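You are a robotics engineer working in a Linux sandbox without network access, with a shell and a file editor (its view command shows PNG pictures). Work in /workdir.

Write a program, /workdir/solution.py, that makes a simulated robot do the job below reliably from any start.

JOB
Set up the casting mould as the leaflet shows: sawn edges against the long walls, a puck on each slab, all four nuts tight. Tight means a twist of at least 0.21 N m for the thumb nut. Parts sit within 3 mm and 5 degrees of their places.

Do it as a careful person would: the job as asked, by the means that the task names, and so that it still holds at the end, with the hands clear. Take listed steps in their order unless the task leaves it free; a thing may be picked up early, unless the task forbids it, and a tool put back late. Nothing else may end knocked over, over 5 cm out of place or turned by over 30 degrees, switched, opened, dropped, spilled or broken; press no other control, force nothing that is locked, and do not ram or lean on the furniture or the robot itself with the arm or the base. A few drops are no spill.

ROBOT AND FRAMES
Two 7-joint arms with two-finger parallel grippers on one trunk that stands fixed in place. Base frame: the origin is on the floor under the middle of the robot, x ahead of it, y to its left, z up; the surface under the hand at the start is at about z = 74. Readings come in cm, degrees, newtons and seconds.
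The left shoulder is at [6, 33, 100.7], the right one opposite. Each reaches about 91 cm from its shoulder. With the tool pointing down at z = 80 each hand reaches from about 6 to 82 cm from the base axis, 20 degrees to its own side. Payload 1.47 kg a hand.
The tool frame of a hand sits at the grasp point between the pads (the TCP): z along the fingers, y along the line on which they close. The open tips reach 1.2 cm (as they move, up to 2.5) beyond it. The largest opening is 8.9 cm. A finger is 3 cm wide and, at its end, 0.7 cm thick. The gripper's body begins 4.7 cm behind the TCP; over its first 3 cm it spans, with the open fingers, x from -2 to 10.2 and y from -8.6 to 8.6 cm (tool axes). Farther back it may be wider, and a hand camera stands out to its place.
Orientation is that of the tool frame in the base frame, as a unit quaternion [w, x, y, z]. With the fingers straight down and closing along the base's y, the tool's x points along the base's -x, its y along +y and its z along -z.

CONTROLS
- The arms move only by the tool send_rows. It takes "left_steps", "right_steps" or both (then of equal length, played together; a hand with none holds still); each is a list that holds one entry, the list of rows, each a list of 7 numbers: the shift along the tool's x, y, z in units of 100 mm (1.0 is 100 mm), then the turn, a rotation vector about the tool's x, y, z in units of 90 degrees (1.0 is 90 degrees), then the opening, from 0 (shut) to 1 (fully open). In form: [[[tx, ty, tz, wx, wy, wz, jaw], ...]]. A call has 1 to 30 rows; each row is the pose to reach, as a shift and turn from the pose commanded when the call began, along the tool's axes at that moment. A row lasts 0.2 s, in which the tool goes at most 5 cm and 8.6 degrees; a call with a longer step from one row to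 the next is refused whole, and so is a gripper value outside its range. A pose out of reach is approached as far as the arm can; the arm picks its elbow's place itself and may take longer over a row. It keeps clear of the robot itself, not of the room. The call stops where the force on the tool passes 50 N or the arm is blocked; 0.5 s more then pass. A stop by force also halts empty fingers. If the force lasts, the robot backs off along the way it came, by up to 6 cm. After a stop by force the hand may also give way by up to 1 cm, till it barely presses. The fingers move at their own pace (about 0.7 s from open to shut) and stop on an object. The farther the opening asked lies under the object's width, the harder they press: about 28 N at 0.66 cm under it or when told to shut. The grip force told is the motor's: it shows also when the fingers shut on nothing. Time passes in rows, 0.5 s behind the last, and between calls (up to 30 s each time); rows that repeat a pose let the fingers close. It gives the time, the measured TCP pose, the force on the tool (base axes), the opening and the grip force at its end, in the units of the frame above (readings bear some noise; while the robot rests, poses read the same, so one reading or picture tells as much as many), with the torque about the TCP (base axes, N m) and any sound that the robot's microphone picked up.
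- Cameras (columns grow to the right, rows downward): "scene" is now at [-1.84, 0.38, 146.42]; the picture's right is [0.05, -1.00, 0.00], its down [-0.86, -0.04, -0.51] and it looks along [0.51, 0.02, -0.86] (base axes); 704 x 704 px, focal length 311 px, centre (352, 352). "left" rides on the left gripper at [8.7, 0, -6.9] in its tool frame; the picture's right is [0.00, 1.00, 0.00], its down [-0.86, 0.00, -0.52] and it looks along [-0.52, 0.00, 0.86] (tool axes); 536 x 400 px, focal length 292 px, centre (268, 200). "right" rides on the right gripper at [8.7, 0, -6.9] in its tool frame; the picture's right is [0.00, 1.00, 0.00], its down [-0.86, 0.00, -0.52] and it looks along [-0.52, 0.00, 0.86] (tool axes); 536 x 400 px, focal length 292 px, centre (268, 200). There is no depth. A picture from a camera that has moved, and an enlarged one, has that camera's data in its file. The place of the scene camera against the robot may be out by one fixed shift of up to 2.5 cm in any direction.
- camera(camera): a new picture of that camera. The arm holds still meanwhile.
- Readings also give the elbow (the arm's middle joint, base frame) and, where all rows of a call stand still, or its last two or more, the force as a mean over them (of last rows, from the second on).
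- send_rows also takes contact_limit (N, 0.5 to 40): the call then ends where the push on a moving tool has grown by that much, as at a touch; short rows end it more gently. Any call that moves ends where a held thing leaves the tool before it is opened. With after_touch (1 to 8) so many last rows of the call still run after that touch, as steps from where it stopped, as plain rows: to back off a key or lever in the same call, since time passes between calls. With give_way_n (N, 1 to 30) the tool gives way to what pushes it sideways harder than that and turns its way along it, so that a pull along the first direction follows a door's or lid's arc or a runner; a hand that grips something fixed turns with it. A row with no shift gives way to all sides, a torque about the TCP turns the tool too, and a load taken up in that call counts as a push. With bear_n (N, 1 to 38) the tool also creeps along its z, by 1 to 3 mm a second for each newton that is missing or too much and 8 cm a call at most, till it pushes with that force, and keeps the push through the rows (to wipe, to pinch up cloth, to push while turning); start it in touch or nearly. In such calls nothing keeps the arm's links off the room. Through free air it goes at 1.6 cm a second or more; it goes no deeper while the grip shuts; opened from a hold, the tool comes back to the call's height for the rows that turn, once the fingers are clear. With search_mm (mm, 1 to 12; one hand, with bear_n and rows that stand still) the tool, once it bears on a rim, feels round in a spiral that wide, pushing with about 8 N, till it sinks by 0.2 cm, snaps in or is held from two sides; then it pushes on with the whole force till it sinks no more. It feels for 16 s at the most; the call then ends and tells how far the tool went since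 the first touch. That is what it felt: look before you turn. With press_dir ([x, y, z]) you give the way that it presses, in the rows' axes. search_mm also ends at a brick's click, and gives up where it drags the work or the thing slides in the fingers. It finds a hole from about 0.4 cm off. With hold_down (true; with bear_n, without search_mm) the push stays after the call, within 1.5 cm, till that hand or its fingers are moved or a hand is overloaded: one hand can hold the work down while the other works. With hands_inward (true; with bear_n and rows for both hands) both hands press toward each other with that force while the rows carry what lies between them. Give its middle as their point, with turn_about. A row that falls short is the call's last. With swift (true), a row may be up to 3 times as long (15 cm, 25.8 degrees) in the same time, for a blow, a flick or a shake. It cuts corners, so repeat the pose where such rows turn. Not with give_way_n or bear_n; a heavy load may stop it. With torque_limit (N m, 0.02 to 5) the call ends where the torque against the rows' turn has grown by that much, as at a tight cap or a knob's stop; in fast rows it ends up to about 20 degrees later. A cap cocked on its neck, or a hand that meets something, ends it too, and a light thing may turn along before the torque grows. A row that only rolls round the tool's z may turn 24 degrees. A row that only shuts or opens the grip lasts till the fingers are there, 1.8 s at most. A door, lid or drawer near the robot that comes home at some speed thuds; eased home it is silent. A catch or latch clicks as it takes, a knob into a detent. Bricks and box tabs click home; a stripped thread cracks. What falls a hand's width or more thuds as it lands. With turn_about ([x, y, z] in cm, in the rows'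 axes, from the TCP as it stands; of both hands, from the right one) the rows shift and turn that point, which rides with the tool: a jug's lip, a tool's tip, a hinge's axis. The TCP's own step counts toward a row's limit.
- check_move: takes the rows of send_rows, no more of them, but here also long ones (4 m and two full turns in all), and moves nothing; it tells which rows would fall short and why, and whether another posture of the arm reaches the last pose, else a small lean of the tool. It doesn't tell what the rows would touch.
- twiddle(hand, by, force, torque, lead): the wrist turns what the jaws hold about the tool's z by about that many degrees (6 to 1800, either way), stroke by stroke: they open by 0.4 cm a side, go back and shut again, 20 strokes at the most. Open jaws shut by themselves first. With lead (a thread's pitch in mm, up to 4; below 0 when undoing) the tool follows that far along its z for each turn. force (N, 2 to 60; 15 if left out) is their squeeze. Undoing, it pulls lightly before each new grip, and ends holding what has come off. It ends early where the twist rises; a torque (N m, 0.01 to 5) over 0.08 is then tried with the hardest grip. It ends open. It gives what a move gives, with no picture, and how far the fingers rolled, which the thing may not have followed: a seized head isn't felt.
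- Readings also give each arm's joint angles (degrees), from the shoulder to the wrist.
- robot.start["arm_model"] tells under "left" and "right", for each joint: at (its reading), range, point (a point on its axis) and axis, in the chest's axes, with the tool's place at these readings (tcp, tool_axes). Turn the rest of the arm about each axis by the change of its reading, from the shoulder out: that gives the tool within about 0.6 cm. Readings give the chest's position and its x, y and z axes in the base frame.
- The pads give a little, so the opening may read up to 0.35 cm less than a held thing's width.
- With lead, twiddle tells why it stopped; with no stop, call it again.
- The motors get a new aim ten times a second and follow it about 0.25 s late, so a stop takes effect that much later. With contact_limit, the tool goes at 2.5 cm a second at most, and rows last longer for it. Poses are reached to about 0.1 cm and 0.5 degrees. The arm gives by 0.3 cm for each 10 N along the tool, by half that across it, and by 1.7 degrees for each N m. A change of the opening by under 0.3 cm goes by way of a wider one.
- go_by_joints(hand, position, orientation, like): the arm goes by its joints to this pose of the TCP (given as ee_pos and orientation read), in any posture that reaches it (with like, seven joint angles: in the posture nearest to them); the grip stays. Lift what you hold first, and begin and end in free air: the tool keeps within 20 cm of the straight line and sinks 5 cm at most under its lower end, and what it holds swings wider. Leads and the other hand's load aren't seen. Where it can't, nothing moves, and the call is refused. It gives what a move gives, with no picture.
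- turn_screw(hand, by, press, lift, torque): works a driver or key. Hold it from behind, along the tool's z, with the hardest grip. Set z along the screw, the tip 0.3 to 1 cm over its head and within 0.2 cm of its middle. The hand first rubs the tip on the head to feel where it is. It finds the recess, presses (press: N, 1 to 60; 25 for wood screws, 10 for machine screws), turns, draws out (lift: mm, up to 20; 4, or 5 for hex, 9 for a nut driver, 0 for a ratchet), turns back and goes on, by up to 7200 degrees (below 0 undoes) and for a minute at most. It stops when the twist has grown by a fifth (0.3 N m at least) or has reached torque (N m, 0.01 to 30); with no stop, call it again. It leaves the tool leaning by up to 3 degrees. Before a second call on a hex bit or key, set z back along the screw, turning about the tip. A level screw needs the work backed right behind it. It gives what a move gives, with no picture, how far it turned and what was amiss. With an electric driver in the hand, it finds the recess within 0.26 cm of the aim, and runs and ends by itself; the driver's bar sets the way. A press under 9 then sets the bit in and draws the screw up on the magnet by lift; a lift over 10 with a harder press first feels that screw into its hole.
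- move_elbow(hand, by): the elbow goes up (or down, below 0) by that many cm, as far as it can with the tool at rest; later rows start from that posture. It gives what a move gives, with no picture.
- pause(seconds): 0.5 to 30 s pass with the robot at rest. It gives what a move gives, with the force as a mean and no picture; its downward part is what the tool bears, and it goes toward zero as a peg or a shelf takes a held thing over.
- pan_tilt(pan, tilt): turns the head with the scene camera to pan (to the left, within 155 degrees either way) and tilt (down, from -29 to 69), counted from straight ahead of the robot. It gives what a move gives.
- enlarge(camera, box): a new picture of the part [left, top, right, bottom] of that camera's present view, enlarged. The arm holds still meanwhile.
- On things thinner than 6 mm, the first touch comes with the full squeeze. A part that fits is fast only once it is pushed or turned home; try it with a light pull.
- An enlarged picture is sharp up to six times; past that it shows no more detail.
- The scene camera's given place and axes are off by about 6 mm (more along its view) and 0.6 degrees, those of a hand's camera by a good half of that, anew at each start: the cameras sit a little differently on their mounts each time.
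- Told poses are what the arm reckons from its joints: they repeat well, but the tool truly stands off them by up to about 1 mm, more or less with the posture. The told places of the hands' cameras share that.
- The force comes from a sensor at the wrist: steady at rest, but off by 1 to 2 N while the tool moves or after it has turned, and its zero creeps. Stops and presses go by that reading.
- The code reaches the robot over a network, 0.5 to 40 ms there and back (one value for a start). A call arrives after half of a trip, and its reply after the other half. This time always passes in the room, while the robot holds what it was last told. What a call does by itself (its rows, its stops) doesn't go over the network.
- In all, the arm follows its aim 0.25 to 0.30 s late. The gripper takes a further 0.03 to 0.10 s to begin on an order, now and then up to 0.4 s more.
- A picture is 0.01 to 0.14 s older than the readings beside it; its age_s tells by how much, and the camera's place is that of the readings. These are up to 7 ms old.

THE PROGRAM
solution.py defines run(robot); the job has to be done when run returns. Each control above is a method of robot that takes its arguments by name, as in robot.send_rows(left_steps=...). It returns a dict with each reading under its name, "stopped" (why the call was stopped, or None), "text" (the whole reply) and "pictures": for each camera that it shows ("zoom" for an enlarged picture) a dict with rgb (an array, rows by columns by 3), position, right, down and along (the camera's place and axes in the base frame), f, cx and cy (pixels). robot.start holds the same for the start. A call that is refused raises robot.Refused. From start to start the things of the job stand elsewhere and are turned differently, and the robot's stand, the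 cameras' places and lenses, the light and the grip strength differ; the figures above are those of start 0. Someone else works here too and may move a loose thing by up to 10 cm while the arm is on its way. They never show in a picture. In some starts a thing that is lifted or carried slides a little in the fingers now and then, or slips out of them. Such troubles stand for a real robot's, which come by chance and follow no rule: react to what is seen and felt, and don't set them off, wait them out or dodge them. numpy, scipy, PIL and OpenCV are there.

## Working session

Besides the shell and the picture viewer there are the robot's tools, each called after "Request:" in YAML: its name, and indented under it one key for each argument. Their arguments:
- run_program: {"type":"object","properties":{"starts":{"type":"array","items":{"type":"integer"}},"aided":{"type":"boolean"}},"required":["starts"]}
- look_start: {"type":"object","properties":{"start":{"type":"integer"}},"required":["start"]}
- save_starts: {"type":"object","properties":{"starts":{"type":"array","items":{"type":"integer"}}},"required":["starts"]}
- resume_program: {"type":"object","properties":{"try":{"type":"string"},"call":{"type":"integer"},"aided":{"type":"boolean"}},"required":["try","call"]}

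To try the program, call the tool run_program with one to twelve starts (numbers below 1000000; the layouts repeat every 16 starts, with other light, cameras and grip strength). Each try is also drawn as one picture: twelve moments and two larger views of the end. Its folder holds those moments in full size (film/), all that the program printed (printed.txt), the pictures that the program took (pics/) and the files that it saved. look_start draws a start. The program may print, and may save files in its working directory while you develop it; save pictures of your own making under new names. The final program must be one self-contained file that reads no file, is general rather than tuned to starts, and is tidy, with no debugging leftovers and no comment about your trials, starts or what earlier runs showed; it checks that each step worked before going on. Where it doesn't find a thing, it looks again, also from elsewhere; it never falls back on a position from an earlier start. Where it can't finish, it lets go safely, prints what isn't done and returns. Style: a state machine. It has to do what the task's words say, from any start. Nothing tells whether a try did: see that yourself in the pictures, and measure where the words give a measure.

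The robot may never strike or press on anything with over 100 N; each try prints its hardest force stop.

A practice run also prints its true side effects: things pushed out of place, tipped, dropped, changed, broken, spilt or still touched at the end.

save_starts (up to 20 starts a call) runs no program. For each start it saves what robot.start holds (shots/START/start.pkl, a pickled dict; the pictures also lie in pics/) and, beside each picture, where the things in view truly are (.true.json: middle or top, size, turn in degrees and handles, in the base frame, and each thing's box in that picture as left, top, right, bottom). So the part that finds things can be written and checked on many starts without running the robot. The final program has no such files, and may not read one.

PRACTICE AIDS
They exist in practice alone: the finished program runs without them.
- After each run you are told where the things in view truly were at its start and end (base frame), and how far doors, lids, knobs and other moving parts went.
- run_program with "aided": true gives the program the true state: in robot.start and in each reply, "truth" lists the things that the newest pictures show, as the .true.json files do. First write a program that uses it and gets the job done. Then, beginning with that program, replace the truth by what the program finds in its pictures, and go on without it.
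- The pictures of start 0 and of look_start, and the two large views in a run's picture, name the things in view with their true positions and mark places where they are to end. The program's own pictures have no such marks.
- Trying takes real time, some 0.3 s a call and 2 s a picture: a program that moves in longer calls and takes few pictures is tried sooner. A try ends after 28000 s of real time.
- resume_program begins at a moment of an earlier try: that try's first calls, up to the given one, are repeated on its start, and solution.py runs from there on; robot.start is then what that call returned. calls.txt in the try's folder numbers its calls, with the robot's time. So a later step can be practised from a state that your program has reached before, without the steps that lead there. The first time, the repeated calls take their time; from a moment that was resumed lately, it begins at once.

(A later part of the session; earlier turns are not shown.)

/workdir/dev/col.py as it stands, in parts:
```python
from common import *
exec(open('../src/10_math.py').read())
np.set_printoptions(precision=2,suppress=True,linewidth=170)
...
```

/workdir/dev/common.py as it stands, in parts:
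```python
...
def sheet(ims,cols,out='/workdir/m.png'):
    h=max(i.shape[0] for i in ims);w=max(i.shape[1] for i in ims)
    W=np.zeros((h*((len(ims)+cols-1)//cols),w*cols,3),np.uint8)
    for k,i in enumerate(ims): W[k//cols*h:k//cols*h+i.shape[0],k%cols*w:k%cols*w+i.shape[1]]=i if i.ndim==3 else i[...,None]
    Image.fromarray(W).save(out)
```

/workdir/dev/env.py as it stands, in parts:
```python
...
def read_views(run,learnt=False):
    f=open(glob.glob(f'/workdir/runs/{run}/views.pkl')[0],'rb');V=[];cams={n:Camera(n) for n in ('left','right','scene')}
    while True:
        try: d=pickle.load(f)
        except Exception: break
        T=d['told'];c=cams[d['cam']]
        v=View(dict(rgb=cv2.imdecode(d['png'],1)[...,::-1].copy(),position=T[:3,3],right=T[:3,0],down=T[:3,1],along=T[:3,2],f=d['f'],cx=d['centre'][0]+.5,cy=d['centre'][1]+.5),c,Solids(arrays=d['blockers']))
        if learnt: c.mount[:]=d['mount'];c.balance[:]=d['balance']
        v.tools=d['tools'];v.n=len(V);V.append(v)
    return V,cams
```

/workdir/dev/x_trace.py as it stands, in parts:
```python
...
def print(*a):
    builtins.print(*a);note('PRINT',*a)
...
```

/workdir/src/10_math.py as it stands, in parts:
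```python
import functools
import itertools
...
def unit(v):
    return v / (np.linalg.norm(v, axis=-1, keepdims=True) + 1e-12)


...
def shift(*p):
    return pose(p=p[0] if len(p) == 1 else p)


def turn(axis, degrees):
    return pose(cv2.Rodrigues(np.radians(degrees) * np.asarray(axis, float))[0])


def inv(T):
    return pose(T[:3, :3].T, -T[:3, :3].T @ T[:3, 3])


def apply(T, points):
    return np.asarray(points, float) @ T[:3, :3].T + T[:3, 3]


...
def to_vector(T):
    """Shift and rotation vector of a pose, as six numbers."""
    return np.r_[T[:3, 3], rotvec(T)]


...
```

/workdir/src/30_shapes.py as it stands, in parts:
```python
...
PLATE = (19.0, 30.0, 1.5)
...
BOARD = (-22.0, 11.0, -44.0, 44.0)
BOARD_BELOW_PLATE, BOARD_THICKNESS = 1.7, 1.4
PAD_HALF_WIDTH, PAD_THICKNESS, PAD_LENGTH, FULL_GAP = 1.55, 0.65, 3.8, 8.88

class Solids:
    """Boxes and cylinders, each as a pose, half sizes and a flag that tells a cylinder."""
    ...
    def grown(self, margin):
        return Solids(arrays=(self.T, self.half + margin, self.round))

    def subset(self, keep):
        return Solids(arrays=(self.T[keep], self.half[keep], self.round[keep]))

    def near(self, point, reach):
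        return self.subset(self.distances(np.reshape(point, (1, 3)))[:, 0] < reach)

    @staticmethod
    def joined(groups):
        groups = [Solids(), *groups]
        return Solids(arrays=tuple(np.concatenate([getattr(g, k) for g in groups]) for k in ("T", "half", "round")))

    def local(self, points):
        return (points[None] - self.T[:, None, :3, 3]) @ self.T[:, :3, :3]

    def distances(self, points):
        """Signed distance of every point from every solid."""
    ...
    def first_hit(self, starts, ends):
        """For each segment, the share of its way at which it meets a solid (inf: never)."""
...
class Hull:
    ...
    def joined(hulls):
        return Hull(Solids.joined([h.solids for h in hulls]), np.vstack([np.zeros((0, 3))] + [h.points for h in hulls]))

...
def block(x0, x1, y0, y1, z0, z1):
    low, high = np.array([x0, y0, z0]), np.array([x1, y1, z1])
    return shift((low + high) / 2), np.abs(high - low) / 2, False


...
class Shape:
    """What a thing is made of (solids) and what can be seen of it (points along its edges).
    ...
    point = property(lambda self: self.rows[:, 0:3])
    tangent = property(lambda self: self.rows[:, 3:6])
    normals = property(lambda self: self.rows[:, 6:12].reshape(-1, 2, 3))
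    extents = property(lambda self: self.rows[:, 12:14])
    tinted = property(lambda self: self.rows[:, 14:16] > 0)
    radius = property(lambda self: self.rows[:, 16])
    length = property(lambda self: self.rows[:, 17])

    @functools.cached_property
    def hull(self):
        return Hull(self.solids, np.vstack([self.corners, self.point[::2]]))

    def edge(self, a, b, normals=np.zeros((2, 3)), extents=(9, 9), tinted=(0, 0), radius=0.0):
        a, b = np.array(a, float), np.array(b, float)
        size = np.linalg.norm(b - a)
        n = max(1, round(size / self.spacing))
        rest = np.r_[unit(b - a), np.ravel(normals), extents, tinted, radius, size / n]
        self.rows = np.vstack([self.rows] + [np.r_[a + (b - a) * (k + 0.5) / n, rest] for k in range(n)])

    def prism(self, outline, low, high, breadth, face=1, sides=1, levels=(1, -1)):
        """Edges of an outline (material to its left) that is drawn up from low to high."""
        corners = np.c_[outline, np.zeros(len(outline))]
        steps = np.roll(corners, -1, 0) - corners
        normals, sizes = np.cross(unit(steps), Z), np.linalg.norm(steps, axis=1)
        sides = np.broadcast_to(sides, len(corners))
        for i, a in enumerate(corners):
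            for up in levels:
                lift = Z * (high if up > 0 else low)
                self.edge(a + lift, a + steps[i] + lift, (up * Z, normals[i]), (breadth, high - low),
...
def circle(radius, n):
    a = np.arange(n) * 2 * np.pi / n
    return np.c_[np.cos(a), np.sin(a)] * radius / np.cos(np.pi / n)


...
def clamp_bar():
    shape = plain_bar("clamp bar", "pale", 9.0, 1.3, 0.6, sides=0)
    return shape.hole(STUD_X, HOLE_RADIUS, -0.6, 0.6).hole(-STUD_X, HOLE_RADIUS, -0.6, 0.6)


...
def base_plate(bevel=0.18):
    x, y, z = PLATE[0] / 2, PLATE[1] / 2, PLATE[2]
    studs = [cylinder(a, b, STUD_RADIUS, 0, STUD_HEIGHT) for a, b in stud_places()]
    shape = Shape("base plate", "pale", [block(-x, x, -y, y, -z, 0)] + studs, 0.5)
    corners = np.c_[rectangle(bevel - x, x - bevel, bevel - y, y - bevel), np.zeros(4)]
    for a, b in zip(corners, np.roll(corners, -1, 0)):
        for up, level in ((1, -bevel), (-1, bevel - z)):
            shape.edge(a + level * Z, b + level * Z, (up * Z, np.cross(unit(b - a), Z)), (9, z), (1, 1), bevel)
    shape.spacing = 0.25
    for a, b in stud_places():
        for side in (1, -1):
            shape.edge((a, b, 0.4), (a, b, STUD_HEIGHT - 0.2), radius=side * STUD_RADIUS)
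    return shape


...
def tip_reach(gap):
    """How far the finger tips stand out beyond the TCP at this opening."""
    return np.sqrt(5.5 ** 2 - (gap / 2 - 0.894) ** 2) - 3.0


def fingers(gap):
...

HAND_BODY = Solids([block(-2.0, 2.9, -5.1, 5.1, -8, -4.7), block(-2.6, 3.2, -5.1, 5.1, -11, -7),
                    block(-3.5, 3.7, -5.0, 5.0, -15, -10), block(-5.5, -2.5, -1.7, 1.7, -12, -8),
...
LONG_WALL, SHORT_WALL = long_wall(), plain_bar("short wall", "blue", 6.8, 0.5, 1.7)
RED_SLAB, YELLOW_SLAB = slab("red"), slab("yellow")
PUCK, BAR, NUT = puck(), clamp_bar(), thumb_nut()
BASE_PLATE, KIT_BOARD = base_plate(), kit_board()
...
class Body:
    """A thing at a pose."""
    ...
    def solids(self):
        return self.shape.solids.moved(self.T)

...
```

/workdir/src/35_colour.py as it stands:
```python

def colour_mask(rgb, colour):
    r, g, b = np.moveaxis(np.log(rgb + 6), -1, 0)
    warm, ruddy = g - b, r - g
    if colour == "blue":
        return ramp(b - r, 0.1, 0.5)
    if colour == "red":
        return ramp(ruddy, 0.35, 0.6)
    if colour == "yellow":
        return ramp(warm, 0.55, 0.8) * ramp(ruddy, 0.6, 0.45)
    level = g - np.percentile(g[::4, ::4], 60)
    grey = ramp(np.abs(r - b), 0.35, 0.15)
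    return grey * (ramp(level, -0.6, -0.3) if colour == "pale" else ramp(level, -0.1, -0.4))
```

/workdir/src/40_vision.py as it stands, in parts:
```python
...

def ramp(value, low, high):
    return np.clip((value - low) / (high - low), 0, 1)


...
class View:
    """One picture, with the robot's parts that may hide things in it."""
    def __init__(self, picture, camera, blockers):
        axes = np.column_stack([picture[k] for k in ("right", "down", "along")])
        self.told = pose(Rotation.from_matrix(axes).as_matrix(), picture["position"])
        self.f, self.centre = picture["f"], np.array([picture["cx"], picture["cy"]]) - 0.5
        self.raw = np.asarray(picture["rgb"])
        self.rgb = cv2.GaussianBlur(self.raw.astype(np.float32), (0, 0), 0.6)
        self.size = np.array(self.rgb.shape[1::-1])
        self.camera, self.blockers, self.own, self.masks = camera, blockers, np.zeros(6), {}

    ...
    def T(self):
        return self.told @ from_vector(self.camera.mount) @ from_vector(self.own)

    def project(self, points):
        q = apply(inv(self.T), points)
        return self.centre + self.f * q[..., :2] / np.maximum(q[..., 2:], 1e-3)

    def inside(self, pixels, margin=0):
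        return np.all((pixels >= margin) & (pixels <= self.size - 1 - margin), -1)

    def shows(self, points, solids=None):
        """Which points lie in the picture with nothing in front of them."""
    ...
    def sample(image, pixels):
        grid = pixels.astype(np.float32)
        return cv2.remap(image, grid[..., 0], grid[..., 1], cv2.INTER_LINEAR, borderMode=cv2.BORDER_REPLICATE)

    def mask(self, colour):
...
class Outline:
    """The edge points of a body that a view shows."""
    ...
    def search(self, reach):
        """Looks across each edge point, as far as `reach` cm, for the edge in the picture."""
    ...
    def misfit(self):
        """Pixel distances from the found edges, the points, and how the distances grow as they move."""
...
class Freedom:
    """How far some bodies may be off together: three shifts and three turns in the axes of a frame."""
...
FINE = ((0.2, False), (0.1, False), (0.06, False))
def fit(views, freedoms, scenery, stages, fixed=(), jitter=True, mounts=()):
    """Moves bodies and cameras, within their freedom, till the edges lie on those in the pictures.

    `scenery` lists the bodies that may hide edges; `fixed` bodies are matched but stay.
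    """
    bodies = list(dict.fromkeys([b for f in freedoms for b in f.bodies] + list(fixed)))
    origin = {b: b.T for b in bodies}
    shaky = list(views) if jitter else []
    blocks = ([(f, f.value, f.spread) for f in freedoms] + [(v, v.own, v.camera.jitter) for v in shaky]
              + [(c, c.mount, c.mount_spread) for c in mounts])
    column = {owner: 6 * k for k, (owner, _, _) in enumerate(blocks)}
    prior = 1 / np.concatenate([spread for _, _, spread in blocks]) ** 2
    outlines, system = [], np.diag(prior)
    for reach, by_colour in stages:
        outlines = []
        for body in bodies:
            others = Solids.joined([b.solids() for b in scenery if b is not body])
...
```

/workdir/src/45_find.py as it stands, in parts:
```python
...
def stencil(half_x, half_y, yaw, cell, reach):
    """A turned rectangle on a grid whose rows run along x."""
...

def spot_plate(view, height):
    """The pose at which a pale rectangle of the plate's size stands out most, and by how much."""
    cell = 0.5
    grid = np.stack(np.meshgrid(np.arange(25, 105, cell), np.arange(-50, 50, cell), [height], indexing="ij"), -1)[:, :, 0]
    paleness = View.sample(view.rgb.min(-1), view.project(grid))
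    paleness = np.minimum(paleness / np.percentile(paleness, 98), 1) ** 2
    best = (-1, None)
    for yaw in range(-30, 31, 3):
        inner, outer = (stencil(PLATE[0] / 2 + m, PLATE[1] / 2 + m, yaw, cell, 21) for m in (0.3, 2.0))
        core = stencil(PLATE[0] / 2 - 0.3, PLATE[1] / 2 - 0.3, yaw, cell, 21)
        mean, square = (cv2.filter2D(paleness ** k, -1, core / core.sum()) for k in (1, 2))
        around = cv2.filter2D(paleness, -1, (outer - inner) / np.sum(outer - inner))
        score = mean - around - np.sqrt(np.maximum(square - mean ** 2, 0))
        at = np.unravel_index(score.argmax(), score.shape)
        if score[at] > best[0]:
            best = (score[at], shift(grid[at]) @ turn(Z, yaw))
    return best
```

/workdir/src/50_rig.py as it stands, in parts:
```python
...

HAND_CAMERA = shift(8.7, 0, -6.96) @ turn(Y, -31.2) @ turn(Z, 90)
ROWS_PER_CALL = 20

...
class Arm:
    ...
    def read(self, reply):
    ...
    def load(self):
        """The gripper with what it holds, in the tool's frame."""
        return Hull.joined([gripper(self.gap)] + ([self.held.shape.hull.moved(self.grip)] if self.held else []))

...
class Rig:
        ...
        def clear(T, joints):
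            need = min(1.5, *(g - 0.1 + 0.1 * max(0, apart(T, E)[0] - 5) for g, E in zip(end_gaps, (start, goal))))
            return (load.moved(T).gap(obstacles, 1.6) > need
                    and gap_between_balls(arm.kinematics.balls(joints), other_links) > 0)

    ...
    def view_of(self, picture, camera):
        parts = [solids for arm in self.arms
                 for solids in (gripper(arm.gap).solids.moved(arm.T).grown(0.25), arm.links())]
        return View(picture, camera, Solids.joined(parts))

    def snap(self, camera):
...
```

```bash
cd /workdir; python3 - <<'E'
s=open('src/45_find.py').read()
a=s.index('def spot_plate')
s=s[:a]+'''def lattice(*axes):
    return np.stack(np.meshgrid(*axes, indexing="ij"), -1)


def spot_plate(views):
    """The pose at which a pale rectangle of the plate's size stands out most, and by how much."""
    cell = 0.5
    grid = lattice(np.arange(25, 105, cell), np.arange(-50, 50, cell), [PLATE_TOP])[:, :, 0]
    paleness, count = np.zeros((2, *grid.shape[:2]), np.float32)
    for view in views:
        pixels = view.project(grid)
        seen, level = view.open_at(pixels), View.sample(view.rgb.min(-1), pixels)
        if seen.any():
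            paleness += seen * np.minimum(level / np.percentile(level[seen], 98), 1) ** 2
            count += seen
    paleness, known = paleness / np.maximum(count, 1), np.float32(count > 0)
    best = (-1, None)
    for yaw in range(-45, 46, 3):
        core, inner, outer = (stencil(PLATE[0] / 2 + m, PLATE[1] / 2 + m, yaw, cell, 21) for m in (-0.3, 0.3, 2.0))
        mean, square, around = (cv2.filter2D(paleness ** k, -1, area)
                                / np.maximum(cv2.filter2D(known, -1, area), least * area.sum())
                                for k, area, least in ((1, core, 0.7), (2, core, 0.7), (1, outer - inner, 0.1)))
        score = mean - around - np.sqrt(np.maximum(square - mean ** 2, 0))
        at = np.unravel_index(score.argmax(), score.shape)
        if score[at] > best[0]:
            best = (score[at], shift(grid[at]) @ turn(Z, yaw))
    return best
'''
open('src/45_find.py','w').write(s)
s=open('src/40_vision.py').read()
s=s.replace('''    @staticmethod
    def sample(''','''    @functools.cached_property
    def unblocked(self):
        """A coarse image of where the robot is not in the way."""
        u, v = np.meshgrid(*(np.arange(0, n + COARSE, COARSE) for n in self.size))
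        rays = unit(np.c_[(np.c_[u.ravel(), v.ravel()] - self.centre) / self.f, np.ones(u.size)])
        hits = [self.blockers.first_hit(apply(self.T, 1.5 * r), apply(self.T, 120 * r)) for r in np.array_split(rays, 8)]
        return cv2.erode(np.isinf(np.concatenate(hits)).reshape(u.shape).astype(np.float32), np.ones((3, 3)))

    def open_at(self, pixels):
        return self.inside(pixels) & (self.sample(self.unblocked, pixels / COARSE) > 0.5)

    @staticmethod
    def sample(''')
s=s.replace('''def ramp(''','''COARSE = 8


def ramp(''')
open('src/40_vision.py','w').write(s)
s=open('src/30_shapes.py').read()
s=s.replace("BOARD_BELOW_PLATE, BOARD_THICKNESS = 1.7, 1.4","TABLE_TOP, BOARD_THICKNESS, MAT_THICKNESS = 74.0, 1.4, 0.28\nBOARD_TOP = TABLE_TOP + BOARD_THICKNESS\nPLATE_TOP = BOARD_TOP + MAT_THICKNESS + PLATE[2]")
open('src/30_shapes.py','w').write(s)
E
cd dev; cat >> env.py <<'E'
NAMES={'long mould wall':LONG_WALL,'short mould wall':SHORT_WALL,'red live-edge slab':RED_SLAB,'yellow live-edge slab':YELLOW_SLAB,'hold-down puck':PUCK,'clamp bar':BAR,'thumb nut':NUT}
def truth(start):
    out=[]
    for f in glob.glob(f'/workdir/shots/{start%16}/pics/*.true.json'):
        for t in json.load(open(f))['things']:
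            if not any(np.allclose(t['centre'],o['centre']) for o in out): t['shape']=NAMES[t['name']];out.append(t)
    return out
def survey_run(k): return f'00[789]_start{k}'
E
cat > t8.py <<'E'
exec(open('env.py').read())
from multiprocessing import Pool
def one(k):
    V,cams=read_views(survey_run(k));t=time.time()
    H=[V[i] for i in (7,8,12,13) if i<len(V)]
    s0,T0=spot_plate(V[:1]);s,T=spot_plate(H)
    plate=Body(BASE_PLATE,T);t1=time.time()-t
    fit(V[5:],[Freedom(plate,[1,1,.03,.01,.01,3])],[plate],((.8,False),(.4,False))+FINE,mounts=[cams['left'],cams['right']])
    cams['scene'].mount[:3]=(plate.p-T0[:3,3])@V[0].told[:3,:3]
    o=fit(V[1:4],[],[plate],((1.,False),(.5,False))+FINE,fixed=[plate],mounts=[cams['scene']])
    board=Body(KIT_BOARD,shift(*plate.p[:2],BOARD_TOP))
    o=fit(V[1:],[Freedom(plate,[1,1,.03,.01,.01,3]),Freedom(board,[1,1,.03,.01,.01,1])],[plate,board],((.5,False),(.3,False))+FINE,mounts=list(cams.values()))
    print(k,round(s,2),to_vector(plate.T)[[0,1,2,5]],board.p,cams['scene'].mount,np.median(np.abs(np.concatenate([x.misfit()[0][x.found] for x in o]))).round(2),round(t1,1),round(time.time()-t,1))
    return k,(plate.T,board.T,{n:c.mount for n,c in cams.items()},[v.own for v in V])
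if __name__=='__main__':
    pickle.dump(dict(Pool(2).map(one,range(16,32))),open('cal.pkl','wb'))
E
export OMP_NUM_THREADS=1 OPENBLAS_NUM_THREADS=1; python3 t8.py | sort
```

```text
16 0.57 [50.834 -2.727 77.183 -0.032] [50.834 -2.833 75.377] [ 0.949  5.88   0.369  3.292 -0.353 -0.178] 0.19 2.2 3.4
17 0.46 [75.972  7.106 77.173 -0.042] [75.969  7.167 75.378] [-1.565  1.104  1.522  0.053 -0.026  0.02 ] 0.11 1.5 2.5
18 0.59 [70.878  6.945 77.186 -0.018] [70.858  6.958 75.405] [ 0.455  1.805  0.462 -0.124  0.08   0.117] 0.09 1.6 2.8
19 0.65 [75.934  6.988 77.19  -0.012] [75.941  6.897 75.382] [ 1.112  0.514  0.959  0.259  0.566 -0.277] 0.1 1.2 2.0
20 0.53 [70.796  7.054 77.172  0.056] [70.78   7.054 75.384] [-0.065  1.099 -0.817 -0.647  0.239  0.239] 0.1 1.2 2.1
21 0.64 [71.136 -3.126 77.197 -0.113] [71.125 -3.172 75.401] [ 0.25   1.136 -0.589  0.409 -0.048 -0.016] 0.1 1.3 2.4
22 0.6 [75.976  2.224 77.171 -0.115] [75.949  2.205 75.39 ] [-0.934  1.789 -0.267  0.149 -0.12  -0.14 ] 0.12 1.4 2.3
23 0.66 [70.992 -3.228 77.198  0.101] [70.992 -3.368 75.37 ] [ 1.082 -0.122  1.293 -0.038  0.19  -0.087] 0.17 1.2 2.1
24 0.65 [76.118  7.051 77.159 -0.084] [76.089  7.07  75.385] [-1.41   0.604  1.071  0.281  0.676 -0.046] 0.12 1.5 2.4
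25 0.64 [76.049 -2.973 77.174 -0.031] [76.029 -2.993 75.391] [-0.951  1.28   2.432 -0.295  0.115 -0.116] 0.09 1.2 2.1
26 0.62 [71.077 -7.939 77.176 -0.081] [71.076 -7.925 75.383] [-1.249  0.724  1.208  0.165  0.105  0.371] 0.1 1.8 2.9
27 0.58 [70.808  1.991 77.173 -0.208] [70.776  1.999 75.405] [ 0.455  2.346  0.47  -0.395  0.397  0.535] 0.11 1.5 2.6
28 0.63 [66.048 -7.851 77.192 -0.052] [66.069 -7.954 75.369] [-1.055  0.912  2.311  0.405  0.916  0.021] 0.1 1.6 2.7
29 0.58 [65.872 12.296 77.166 -0.204] [65.859 12.343 75.392] [-1.27   0.582  1.058 -0.125  0.074  0.098] 0.1 1.0 1.6
30 0.58 [65.676 -2.943 77.179 -0.046] [65.661 -2.965 75.383] [-1.519  2.008  0.07  -0.115  0.381  0.846] 0.16 1.3 2.6
31 0.65 [76.039 -2.876 77.187  0.025] [76.049 -2.991 75.378] [-1.466  1.025  1.939  0.076 -0.484  0.022] 0.11 1.9 2.7
```

```bash
cd /workdir/dev; cat > t9.py <<'E'
exec(open('env.py').read())
ims=[]
for k in range(16,32):
    V,c=read_views(survey_run(k))
    for n in ('left','right'):
        W=[v for v in V if v.camera.name==n]
        if W and k<22: print(k,n,W[0].f,W[0].size,np.mean([to_vector(inv(HAND_CAMERA)@inv(v.tools[n][0])@v.told) for v in W],0))
    if k in (18,19,26):
        v=V[7];im=(255*(v.raw/255.)**.5).astype(np.uint8);im=cv2.resize(im,None,fx=4,fy=4,interpolation=cv2.INTER_CUBIC)
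        v.told=HAND_CAMERA
        t=tip_reach(8.88)
        for p in v.project(np.array([[x,y,z] for x in(-1.55,1.55) for y in (4.44,5.09) for z in (t,t-1,t-2)])): cv2.circle(im,tuple((p*4+1.5).astype(int)),3,(255,0,0),-1)
        ims.append(im[960:,1480:])
sheet(ims,3)
E
python3 t9.py
```

```text
16 left 292.0 [536 400] [ 0.07  -0.144  0.036  0.073  0.098  0.041]
16 right 292.0 [536 400] [-0.023  0.077 -0.112  0.002  0.108  0.033]
17 left 292.0 [536 400] [-0.095  0.118  0.001 -0.028  0.004 -0.032]
17 right 292.0 [536 400] [ 0.041 -0.057 -0.06  -0.001 -0.06  -0.018]
18 left 292.0 [536 400] [ 0.12   0.029  0.013  0.042 -0.011 -0.007]
18 right 292.0 [536 400] [-0.061 -0.    -0.042 -0.005 -0.035 -0.032]
19 left 292.0 [536 400] [ 0.093 -0.101  0.042  0.082 -0.052  0.062]
19 right 292.0 [536 400] [-0.028  0.049 -0.087  0.065 -0.075  0.079]
20 left 292.0 [536 400] [ 0.007  0.149 -0.002  0.042  0.032 -0.069]
20 right 292.0 [536 400] [-0.021 -0.061 -0.047 -0.    -0.039 -0.083]
21 left 292.0 [536 400] [ 0.1   -0.092  0.024  0.048  0.026  0.143]
21 right 292.0 [536 400] [-0.054  0.044 -0.069  0.071 -0.059  0.127]
```

View /workdir/m.png

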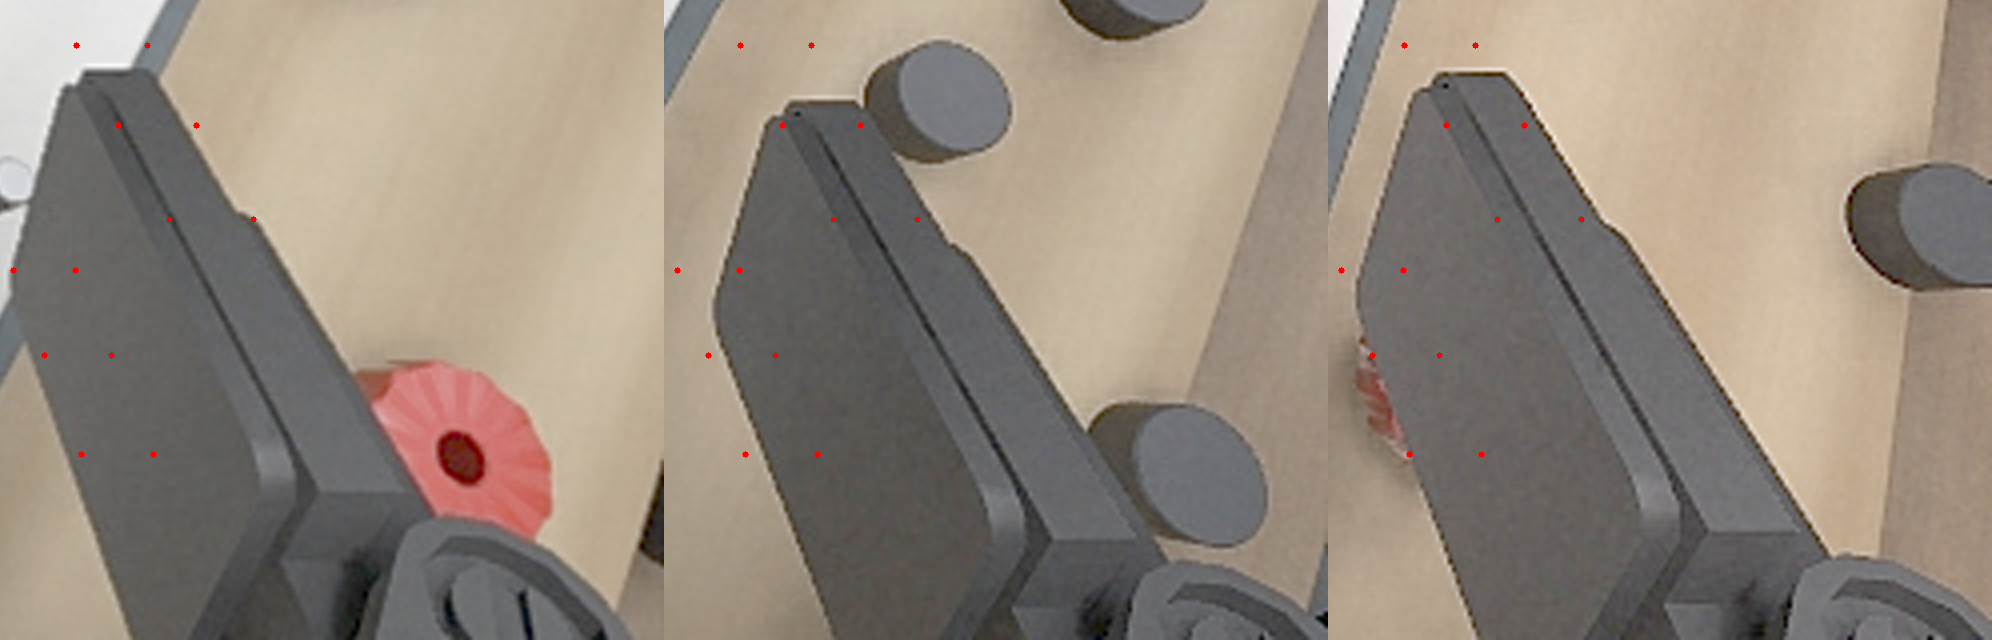

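```bash
cd /workdir; python3 - <<'E'
s=open('src/30_shapes.py').read()
s=s.replace('''HAND_BODY = Solids(''','''def finger_outline(gap, P=(0.1, 1.4, 0.7, 0.6, 0.05)):
    """The edges of the open fingers that the hand's own camera sees against the room."""
    tip, inner = tip_reach(gap), gap / 2
    shape = Shape("fingers", "black", [block(-1, 1, -1, 1, -12, -10)], 0.15)
    for s in (1, -1):
        for a, b, normals in (((-1, inner, tip - P[0]), (1, inner, tip - P[0]), (-Y, Z)),
                              ((-P[1], inner, tip - 3), (-P[1], inner, tip - 0.6), (-Y, -X)),
                              ((1.5, inner + P[2], tip - 3.3), (1.5, inner + P[2], tip - 2.3), (X, Y)),
                              ((1.5, inner + P[3], tip - 1.5), (1.5, inner + P[3], tip - 0.5), (X, Y)),
                              ((1.4, inner + 0.2, tip - P[4]), (1.4, inner + 0.55, tip - P[4]), (X, Z))):
            mirror = np.array([1, s, 1])
            shape.edge(a * mirror, b * mirror, normals * mirror, tinted=(1, 1))
    return shape


HAND_BODY = Solids(''')
open('src/30_shapes.py','w').write(s)
s=open('src/35_colour.py').read()
s=s.replace("    grey =",'''    if colour == "black":
        return ramp(level, -0.4, -1.1)
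    grey =''')
open('src/35_colour.py','w').write(s)
s=open('dev/env.py').read()
s=s.replace("T=d['told'];","T=d['told'] if d['cam']=='scene' else d['tools'][d['cam']][0]@HAND_CAMERA;")
s+="CENTRE={0:(51,-3),1:(76,7),3:(76,7),8:(76,7),2:(71,7),4:(71,7),5:(71,-3),7:(71,-3),6:(76,2),9:(76,-3),15:(76,-3),10:(71,-8),11:(71,2),12:(66,-8),13:(66,12),14:(66,-3)}\n"
open('dev/env.py','w').write(s)
s=open('src/40_vision.py').read()
s=s.replace("self.camera, self.blockers, self.own, self.masks = camera, blockers, np.zeros(6), {}","self.camera, self.blockers, self.masks = camera, blockers, {}\n        self.own, self.jitter = np.zeros(6), camera.jitter")
s=s.replace("(v, v.own, v.camera.jitter)","(v, v.own, v.jitter)")
open('src/40_vision.py','w').write(s)
E
cd dev; cat > t10.py <<'E'
exec(open('env.py').read())
import copy
from multiprocessing import Pool
cal=pickle.load(open('cal.pkl','rb'))
P=eval(sys.argv[1])
def one(k):
    V,cams=read_views(survey_run(k));R=[]
    plate=Body(BASE_PLATE,shift(*CENTRE[k%16],PLATE_TOP));board=Body(KIT_BOARD,shift(*plate.p[:2],BOARD_TOP))
    far=shift(0,0,1000);fg=Body(finger_outline(8.88,P),far)
    for n in ('left','right'):
        W=[v for v in V if v.camera.name==n]
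        if not W: continue
        F=[copy.copy(v) for v in W[2:4]]
        for v in F: v.told=far@HAND_CAMERA;v.blockers=Solids();v.own=np.zeros(6);v.jitter=np.full(6,1e-3)
        fit(F,[],[],((.6,True),(.3,True),(.1,True)),fixed=[fg],mounts=[cams[n]])
        fit(W+F,[],[plate,board],((.5,False),(.3,False))+FINE,fixed=[plate,fg],mounts=[cams[n]])
        o=[Outline(v,fg,Solids()).search(.06) for v in F]
        m0=np.concatenate([x.misfit()[0][x.found] for x in o])
        fit(W,[],[plate,board],FINE,fixed=[plate],mounts=[cams[n]])
        r=np.full(len(fg.shape.rows),np.nan)
        for x in o: r[x.index[x.found]]=(x.misfit()[0]/x.scale)[x.found]
        e=np.cumsum([0]+[13,16,7,7,2]*2)
        R.append([np.nanmedian(r[a:b]) for a,b in zip(e,e[1:])]+[np.median(abs(m0))])
    return R
if __name__=='__main__':
    R=np.vstack(Pool(2).map(one,range(16,32)));print(np.nanmean(R,0));print(np.nanstd(R,0))
E
python3 t10.py "(0.1, 1.4, 0.7, 0.6, 0.05)" 2>&1 | tail -2
```

```text
[ 0.032 -0.01  -0.111 -0.097 -0.017  0.044  0.001 -0.129 -0.117 -0.044  0.188]
[0.113 0.104 0.111 0.108 0.097 0.104 0.055 0.098 0.089 0.087 0.127]
```

```bash
cd /workdir/dev; export OMP_NUM_THREADS=1 OPENBLAS_NUM_THREADS=1; python3 t10.py "(0.14, 1.4, 0.83, 0.72, 0.02)" 2>&1 | tail -2; sed '/^        fit(W,\[\]/d' t10.py > t10b.py;  python3 t10b.py "(0.14, 1.4, 0.83, 0.72, 0.02)" 2>&1 | tail -2
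```

```text
[ 0.042 -0.006 -0.054 -0.057  0.039  0.035 -0.021 -0.05  -0.054  0.03   0.359]
[0.114 0.081 0.094 0.082 0.081 0.115 0.066 0.116 0.1   0.088 0.132]
[ 0.004 -0.025 -0.026 -0.031  0.023  0.003 -0.021 -0.025 -0.033  0.013  0.359]
[0.005 0.018 0.027 0.023 0.027 0.005 0.015 0.021 0.019 0.027 0.132]
```

```bash
cd /workdir/dev; export OMP_NUM_THREADS=1 OPENBLAS_NUM_THREADS=1; for P in "(0.19, 1.46, 0.88, 0.78, 0.08)" "(0.19, 1.48, 0.90, 0.80, 0.10)"; do python3 t10.py "$P" 2>&1 | tail -2;  python3 t10b.py "$P" 2>&1 | tail -2; done
```

```text
[ 0.019  0.023 -0.004  0.005  0.     0.004  0.006  0.01   0.011 -0.005  0.209]
[0.104 0.076 0.11  0.106 0.078 0.111 0.086 0.151 0.133 0.077 0.08 ]
[ 0.003  0.009  0.014  0.02   0.001  0.002  0.016  0.016  0.015 -0.002  0.209]
[0.004 0.008 0.023 0.017 0.015 0.004 0.01  0.023 0.011 0.02  0.08 ]
[ 0.031  0.04  -0.009  0.02  -0.01   0.011  0.02   0.026  0.028 -0.011  0.309]
[0.064 0.068 0.106 0.089 0.087 0.062 0.07  0.115 0.102 0.084 0.082]
[ 0.003  0.023  0.011  0.031 -0.022  0.005  0.035  0.021  0.024 -0.025  0.309]
[0.003 0.017 0.028 0.026 0.023 0.008 0.019 0.027 0.022 0.024 0.082]
```

```bash
cd /workdir; python3 - <<'E'
s=open('src/30_shapes.py').read()
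s=s.replace(", P=(0.1, 1.4, 0.7, 0.6, 0.05)","")
for i,v in enumerate((0.19,1.44,0.87,0.76,0.08)): s=s.replace(f"P[{i}]",str(v))
s=s.replace("1.55, 0.65, 3.8, 8.88","1.55, 0.78, 3.8, 8.88")
open('src/30_shapes.py','w').write(s)
s=open('src/10_math.py').read().replace("import functools","import copy\nimport functools");open('src/10_math.py','w').write(s)
s=open('src/50_rig.py').read()
s=s.replace('''HAND_CAMERA = shift(8.7, 0, -6.96) @ turn(Y, -31.2) @ turn(Z, 90)
''','')
s=s.replace('''        return View(picture, camera, Solids.joined(parts))
''','''        view = View(picture, camera, Solids.joined(parts))
        for arm in self.arms:
            if camera is arm.camera:
                view.told = arm.T @ HAND_CAMERA
        return view
''')
open('src/50_rig.py','w').write(s)
s=open('src/30_shapes.py').read()
s=s.replace("HAND_BODY = Solids(","HAND_CAMERA = shift(8.7, 0, -6.96) @ turn(Y, -31.2) @ turn(Z, 90)\nHAND_BODY = Solids(");open('src/30_shapes.py','w').write(s)
open('src/45_find.py','a').write('''

def balance_colours(views, plate):
    """Takes out each camera's colour cast, going by the white plate."""
    x, y, z = PLATE[0] / 2, PLATE[1] / 2, PLATE[2]
    top = lattice(np.arange(1 - x, x - 0.9, 0.5), np.arange(1 - y, y - 0.9, 0.5), [0]).reshape(-1, 3)
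    front = lattice([-x], np.arange(1 - y, y - 0.9, 0.25), [-z / 2]).reshape(-1, 3)
    points = apply(plate.T, np.vstack([top, front]))
    for camera in {view.camera for view in views}:
        samples = np.vstack([View.sample(v.rgb, v.project(points)[None])[0][v.shows(points, plate.solids())]
                             for v in views if v.camera is camera])
        samples = samples[(samples.max(1) < 240) & (samples.min(1) > 40)]
        if len(samples) > 20:
            camera.balance = np.median(samples[:, 1:2] / samples, 0).astype(np.float32)
    for view in views:
        view.masks.clear()


def calibrate(views, plate, board, bodies=(), stages=((0.8, False), (0.4, False)) + FINE):
    """Fits the plate, the board and the cameras' mounts; a hand's camera also sees its open fingers."""
    own_fingers, close_ups = Body(finger_outline(FULL_GAP), shift(1000 * Z)), []
    cameras = list(dict.fromkeys(view.camera for view in views))
    for camera in cameras:
        for view in [copy.copy(v) for v in views if v.camera is camera and camera.name != "scene"][:2]:
            view.told, view.blockers = own_fingers.T @ HAND_CAMERA, Solids()
            view.own, view.jitter = np.zeros(6), np.full(6, 0.01)
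            close_ups.append(view)
            if not camera.mount.any():
                fit([view], [], [], ((0.6, True), (0.3, True), (0.1, True)), [own_fingers], mounts=[camera])
    freedoms = [Freedom(b, [1, 1, 0.03, 0.01, 0.01, 3]) for b in (plate, board) if b]
    freedoms += [Freedom(b, [0.5, 0.5, 0.3, 2, 2, 2]) for b in bodies]
    fit(views + close_ups, freedoms, [f.bodies[0] for f in freedoms], stages, [own_fingers], mounts=cameras)
''')
E
cd dev; cat > t8.py <<'E'
exec(open('env.py').read())
from multiprocessing import Pool
def one(k):
    V,cams=read_views(survey_run(k));t=time.time()
    H=[V[i] for i in (7,8,12,13) if i<len(V)]
    s0,T0=spot_plate(V[:1]);s,T=spot_plate(H)
    plate=Body(BASE_PLATE,T)
    calibrate(H,plate,None)
    cams['scene'].mount[:3]=(plate.p-T0[:3,3])@V[0].told[:3,:3]
    balance_colours(V,plate)
    fit(V[2:3],[],[plate],((.7,True),(.4,False)),fixed=[plate],mounts=[cams['scene']])
    board=Body(KIT_BOARD,shift(*plate.p[:2],BOARD_TOP))
    calibrate(H+[v for v in V[1:] if v not in H],plate,board,stages=((.5,False),(.3,False))+FINE)
    balance_colours(V,plate)
    print(k,to_vector(plate.T)[[0,1,2,5]],cams['scene'].mount,*[c.balance[::2] for c in cams.values()])
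    return k,(plate.T,board.T,{n:(c.mount,c.balance) for n,c in cams.items()},[v.own for v in V])
if __name__=='__main__':
    np.set_printoptions(precision=2)
    pickle.dump(dict(Pool(2).map(one,range(16,32))),open('cal.pkl','wb'))
E
cat >> env.py <<'E'
def calibrated(k):
    V,cams=read_views(survey_run(k));P,B,C,O=pickle.load(open('/workdir/dev/cal.pkl','rb'))[k]
    for n,(m,b) in C.items(): cams[n].mount[:]=m;cams[n].balance=b
    for v,o in zip(V,O): v.own[:]=o
    return V,cams,Body(BASE_PLATE,P),Body(KIT_BOARD,B)
E
export OMP_NUM_THREADS=1 OPENBLAS_NUM_THREADS=1; python3 t8.py | sort
cat > t11.py <<'E'
exec(open('env.py').read())
S={}
for k in range(16,32):
    V,cams,plate,board=calibrated(k)
    B=[Body(t['shape'],shift(t['centre'])@turn(Z,t['yaw']+(90 if t['shape'] in(BAR,SHORT_WALL) else 0))) for t in truth(k) if t['tilt']==0]
    sol=Solids.joined([b.solids() for b in B+[plate]])
    for v in V[1:4]+V[5:]:
        im=v.rgb*v.camera.balance
        g=apply(board.T,lattice(np.arange(-21,10,2.),np.arange(-43,43,2.),[0]).reshape(-1,3));g=g[v.shows(g,sol.grown(1.2))]
        w=View.sample(im,v.project(g)[None])[0];ref=np.median(w[:,1]);ref2=np.percentile(im[::4,::4,1],60)
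        def add(n,c): S.setdefault(n,[]).append(np.c_[c,np.full(len(c),ref),np.full(len(c),ref2)])
        add('wood',w)
        g=apply(board.T,lattice([-24,-25],np.arange(-43,43,2.),[-1.4]).reshape(-1,3));g=g[v.shows(g,sol.grown(1.2))]
        if len(g): add('table',View.sample(im,v.project(g)[None])[0])
        for b in B:
            h=b.shape.half;u=np.array([-.6,-.5,.5,.6])
            for nm,q in (('top',np.c_[u*h[0],0*u-.2,0*u+h[2]]),('side',np.c_[u*h[0]*(not b.shape.round),0*u-h[1],0*u+.3]),('side',np.c_[0*u-h[0],u*.3,0*u+.3])):
                p=apply(b.T,q);n=b.T[:3,:3]@np.eye(3)[np.argmax(abs(q[0])/h)]*(1 if nm=='top' else -1)
                if n@unit(v.T[:3,3]-b.p)<.35: continue
                p=p[v.shows(p,sol)]
                if len(p): add(b.shape.name+' '+nm,View.sample(im,v.project(p)[None])[0])
np.set_printoptions(precision=2)
for n in sorted(S):
    c=np.log(np.vstack(S[n])+6);pc=lambda x:np.percentile(x,[2,10,50,90,98])
    print(f'{n:17}',len(c),'r-g',pc(c[:,0]-c[:,1]),'g-b',pc(c[:,1]-c[:,2]),'lv',pc(c[:,1]-c[:,4]))
E
python3 t11.py
```

```text
16 [50.9  -2.87 77.22  0.27] [ 0.69  1.14  1.09  0.46 -0.12 -0.45] [1.04 0.96] [1.01 0.99] [1.01 0.98]
17 [75.98  6.93 77.1  -0.05] [-1.17  3.6   1.52  1.28 -0.14 -0.  ] [0.97 1.02] [1.01 0.99] [0.95 1.01]
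18 [70.95  7.02 77.12 -0.02] [ 0.37  1.81  0.57 -0.12  0.09  0.12] [1.   1.01] [1.03 0.96] [1.09 0.96]
19 [76.01  7.   77.13  0.01] [ 1.12  0.48  1.05  0.26  0.56 -0.3 ] [1. 1.] [1.01 1.  ] [0.98 1.02]
20 [70.95  7.07 77.12  0.02] [-0.12  1.02 -0.67 -0.65  0.26  0.27] [0.99 1.01] [1.02 0.97] [0.99 1.  ]
21 [71.   -3.   77.14 -0.04] [ 0.25  1.25 -0.62  0.39 -0.11 -0.07] [0.99 1.03] [1.02 0.99] [1.01 0.97]
22 [75.97  2.11 77.18  0.07] [-0.57  1.78 -0.27  0.14 -0.24 -0.27] [0.97 1.05] [0.96 1.08] [0.91 1.18]
23 [70.99 -2.95 77.15  0.  ] [ 0.67 -0.1   1.35 -0.04  0.26 -0.02] [1.   1.01] [0.97 1.04] [0.98 1.03]
24 [75.97  6.99 77.12  0.  ] [-1.19  0.69  1.02  0.26  0.6  -0.12] [0.95 1.05] [0.96 1.05] [0.98 1.04]
25 [75.99 -3.03 77.27 -0.05] [-0.65  2.54  0.04  0.1  -0.24 -0.09] [1.   1.02] [1.03 1.01] [1.02 1.  ]
26 [71.   -8.09 77.17 -0.07] [-1.09  0.78  1.15  0.16  0.1   0.36] [0.96 1.01] [1.   0.99] [0.98 1.02]
27 [70.96  2.   77.13 -0.01] [ 0.68  2.2   0.58 -0.43  0.28  0.38] [1.09 0.97] [1.03 1.  ] [0.98 1.02]
28 [65.97 -7.94 77.13 -0.01] [-0.91  1.02  2.3   0.41  0.89 -0.01] [0.98 1.  ] [0.99 1.  ] [1.04 0.99]
29 [66.05 12.11 77.15  0.11] [-0.37  6.1   1.82  2.99 -0.37 -0.17] [1.04 0.96] [1. 1.] [0.99 0.99]
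30 [65.95 -2.93 77.11  0.03] [-0.96  4.8  -3.26  1.16 -0.27  0.72] [0.96 1.06] [1. 1.] [0.92 1.08]
31 [75.98 -2.97 77.14 -0.02] [-1.43  1.1   1.94  0.08 -0.46  0.06] [1.   1.03] [1.01 1.01] [1.   1.04]Traceback (most recent call last):
  File "/workdir/dev/t11.py", line 10, in <module>
    w=View.sample(im,v.project(g)[None])[0];ref=np.median(w[:,1]);ref2=np.percentile(im[::4,::4,1],60)
      ~~~~~~~~~~~^^^^^^^^^^^^^^^^^^^^^^^
  File "/workdir/src/40_vision.py", line 77, in sample
    return cv2.remap(image, grid[..., 0], grid[..., 1], cv2.INTER_LINEAR, borderMode=cv2.BORDER_REPLICATE)
           ~~~~~~~~~^^^^^^^^^^^^^^^^^^^^^^^^^^^^^^^^^^^^^^^^^^^^^^^^^^^^^^^^^^^^^^^^^^^^^^^^^^^^^^^^^^^^^^
cv2.error: OpenCV(4.12.0) /io/opencv/modules/imgproc/src/imgwarp.cpp:1703: error: (-215:Assertion failed) !_map1.empty() in function 'remap'
```

```bash
cd /workdir; python3 - <<'E'
s=open('src/30_shapes.py').read()
s=s.replace('74.0, 1.4, 0.28','74.0, 1.4, 0.2').replace('"base plate", "pale"','"base plate", "white"').replace('"clamp bar", "pale"','"clamp bar", "steel"')
open('src/30_shapes.py','w').write(s)
s=open('src/35_colour.py').read()
s=s.replace('''    if colour == "black":''','''    if colour == "white":
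        return ramp(np.minimum(r, b) - np.percentile(b[::4, ::4], 97), -0.9, -0.4) * ramp(r - b, 0.5, 0.25)
    if colour == "black":''').replace('"pale"','"steel"')
open('src/35_colour.py','w').write(s)
s=open('src/40_vision.py').read()
s=s.replace('''        grid = pixels.astype(np.float32)
        return cv2.remap(image, grid[..., 0], grid[..., 1], cv2.INTER_LINEAR, borderMode=cv2.BORDER_REPLICATE)
''','''        count = pixels.size // 2
        grid = np.zeros((count // 256 + 1, 256, 2), np.float32)
        grid.reshape(-1, 2)[:count] = np.clip(pixels.reshape(-1, 2), -9, 9999)
        values = cv2.remap(image, grid, None, cv2.INTER_LINEAR, borderMode=cv2.BORDER_REPLICATE)
        return values.reshape(-1, *image.shape[2:])[:count].reshape(pixels.shape[:-1] + image.shape[2:])
''')
open('src/40_vision.py','w').write(s)
s=open('src/45_find.py').read().replace("v.project(points)[None])[0][","v.project(points))[");open('src/45_find.py','w').write(s)
s=open('dev/t11.py').read().replace("        for b in B:\n","""        for nm,q in (('plate top',[[0,0,0],[8,13,0],[-8,-13,0],[8,-13,0],[-8,13,0]]),('plate side',[[-9.5,y,-.7] for y in(-9,0,9)]),('mat',[[-10,0,-1.5],[0,15.5,-1.5],[0,-15.5,-1.5]])):
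            p=apply(plate.T,q);p=p[v.shows(p,sol)]
            if len(p) and (nm!='plate side' or v.camera.name=='scene'): add(nm,View.sample(im,v.project(p)))
        for b in B:\n""");open('dev/t11.py','w').write(s)
E
cd dev; export OMP_NUM_THREADS=1 OPENBLAS_NUM_THREADS=1; python3 t8.py | sort | cut -c1-75; python3 t11.py 2>/dev/null
```

```text
16 [50.82 -2.88 77.15  0.3 ] [ 1.62  6.05  0.36  3.38 -0.71 -0.45] [1.04 0.
17 [75.96  6.92 77.1  -0.05] [-1.38  1.16  1.56  0.05 -0.02  0.02] [0.97 1.
18 [71.01  7.03 77.32  0.06] [ 0.93  6.41  0.49  2.27 -0.24  0.07] [1.   1.
19 [76.01  7.   77.12  0.01] [ 1.12  0.49  1.06  0.26  0.56 -0.3 ] [1. 1.] 
20 [70.95  7.07 77.11  0.  ] [ 0.4   6.88 -0.67  2.32 -0.05  0.33] [0.99 1.
21 [71.   -3.   77.13 -0.04] [ 0.25  1.26 -0.61  0.4  -0.11 -0.07] [0.99 1.
22 [75.96  2.11 77.17  0.07] [-0.58  1.79 -0.27  0.14 -0.24 -0.27] [0.97 1.
23 [70.99 -2.95 77.14  0.  ] [ 0.66 -0.09  1.35 -0.04  0.26 -0.02] [1.   1.
24 [75.97  7.   77.11 -0.  ] [-1.24  0.72  1.03  0.27  0.62 -0.11] [0.95 1.
25 [75.97 -3.08 77.14 -0.05] [-0.87  1.36  2.4  -0.29  0.13 -0.1 ] [1.   1.
26 [70.99 -8.09 77.15 -0.08] [-0.11  6.85  1.08  3.33 -0.5   0.43] [0.96 1.
27 [70.96  2.   77.12 -0.01] [ 0.68  2.21  0.59 -0.43  0.28  0.38] [1.09 0.
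28 [65.97 -7.94 77.12 -0.01] [-0.91  1.02  2.31  0.41  0.89 -0.01] [0.98 1.
29 [66.05 12.11 77.13  0.11] [-0.38  6.14  1.84  3.   -0.37 -0.17] [1.04 0.
30 [65.96 -2.95 77.09 -0.05] [-1.17  7.85  0.21  3.1   0.2   0.91] [0.96 1.
31 [75.98 -2.97 77.13 -0.02] [-1.43  1.11  1.95  0.08 -0.45  0.06] [1.   1.
clamp bar side    601 r-g [-0.02 -0.    0.14  0.18  0.19] g-b [-0.05 -0.03  0.2   0.26  0.28] lv [-0.64 -0.5  -0.2   0.24  0.36]
clamp bar top     735 r-g [-0.07 -0.03 -0.01  0.    0.02] g-b [-0.08 -0.06 -0.03 -0.01  0.04] lv [-0.4  -0.23  0.22  0.64  0.75]
long wall side    56 r-g [-0.44 -0.41 -0.18 -0.1   0.1 ] g-b [-0.52 -0.51 -0.38 -0.25  0.12] lv [-1.21 -1.16 -0.86 -0.37  0.05]
long wall top     325 r-g [-0.63 -0.58 -0.39 -0.29 -0.23] g-b [-0.58 -0.54 -0.48 -0.39 -0.34] lv [-0.49 -0.32  0.05  0.14  0.21]
mat               298 r-g [-0.13 -0.12 -0.09 -0.06  0.03] g-b [-0.11 -0.08 -0.06 -0.03  0.05] lv [-1.1  -0.91 -0.6  -0.29 -0.15]
plate side        48 r-g [-0.01 -0.    0.05  0.08  0.1 ] g-b [-0.01 -0.01  0.05  0.11  0.13] lv [-0.51 -0.46 -0.33  0.58  0.61]
plate top         520 r-g [-0.04 -0.01 -0.    0.01  0.01] g-b [-0.05 -0.01 -0.    0.01  0.01] lv [0.04 0.26 0.48 0.68 0.89]
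puck side         530 r-g [-0.03  0.01  0.13  0.19  0.23] g-b [-0.07 -0.    0.18  0.29  0.35] lv [-2.21 -1.99 -1.58 -0.6  -0.11]
puck top          1070 r-g [-0.08 -0.05 -0.02  0.05  0.18] g-b [-0.09 -0.08 -0.05  0.04  0.26] lv [-1.44 -1.1  -0.72 -0.42  0.16]
red slab side     454 r-g [0.53 0.59 0.73 0.81 0.85] g-b [0.16 0.26 0.43 0.57 0.64] lv [-1.69 -1.54 -1.27 -0.59 -0.27]
red slab top      684 r-g [0.39 0.53 0.75 0.85 0.87] g-b [0.04 0.11 0.28 0.45 0.48] lv [-1.03 -0.81 -0.5  -0.18 -0.07]
short wall side   157 r-g [-0.52 -0.45 -0.28 -0.01  0.02] g-b [-0.57 -0.53 -0.42 -0.2  -0.13] lv [-0.99 -0.91 -0.6  -0.42 -0.14]
short wall top    281 r-g [-0.6  -0.57 -0.37 -0.19  0.15] g-b [-0.58 -0.56 -0.48 -0.34  0.21] lv [-0.56 -0.27 -0.08  0.    0.08]
table             3845 r-g [0.08 0.14 0.18 0.22 1.1 ] g-b [0.   0.12 0.18 0.24 0.27] lv [-1.38 -0.55 -0.25  0.02  0.12]
thumb nut side    94 r-g [0.15 0.55 0.93 1.09 1.18] g-b [0.04 0.05 0.35 0.4  0.44] lv [-1.97 -1.62 -1.19 -0.34  0.11]
thumb nut top     203 r-g [0.17 0.65 1.03 1.24 1.32] g-b [0.   0.02 0.09 0.23 0.29] lv [-1.16 -1.04 -0.57 -0.32  0.22]
wood              18633 r-g [0.01 0.13 0.16 0.19 0.86] g-b [-0.    0.2   0.25  0.29  0.32] lv [-0.86 -0.3   0.07  0.34  0.45]
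yellow slab side  378 r-g [0.21 0.24 0.33 0.39 0.41] g-b [0.69 0.76 0.91 1.04 1.13] lv [-1.27 -1.   -0.67  0.22  0.55]
yellow slab top   697 r-g [0.17 0.2  0.24 0.27 0.29] g-b [0.43 0.57 0.87 0.95 0.98] lv [-0.26 -0.11  0.15  0.49  0.56]
```

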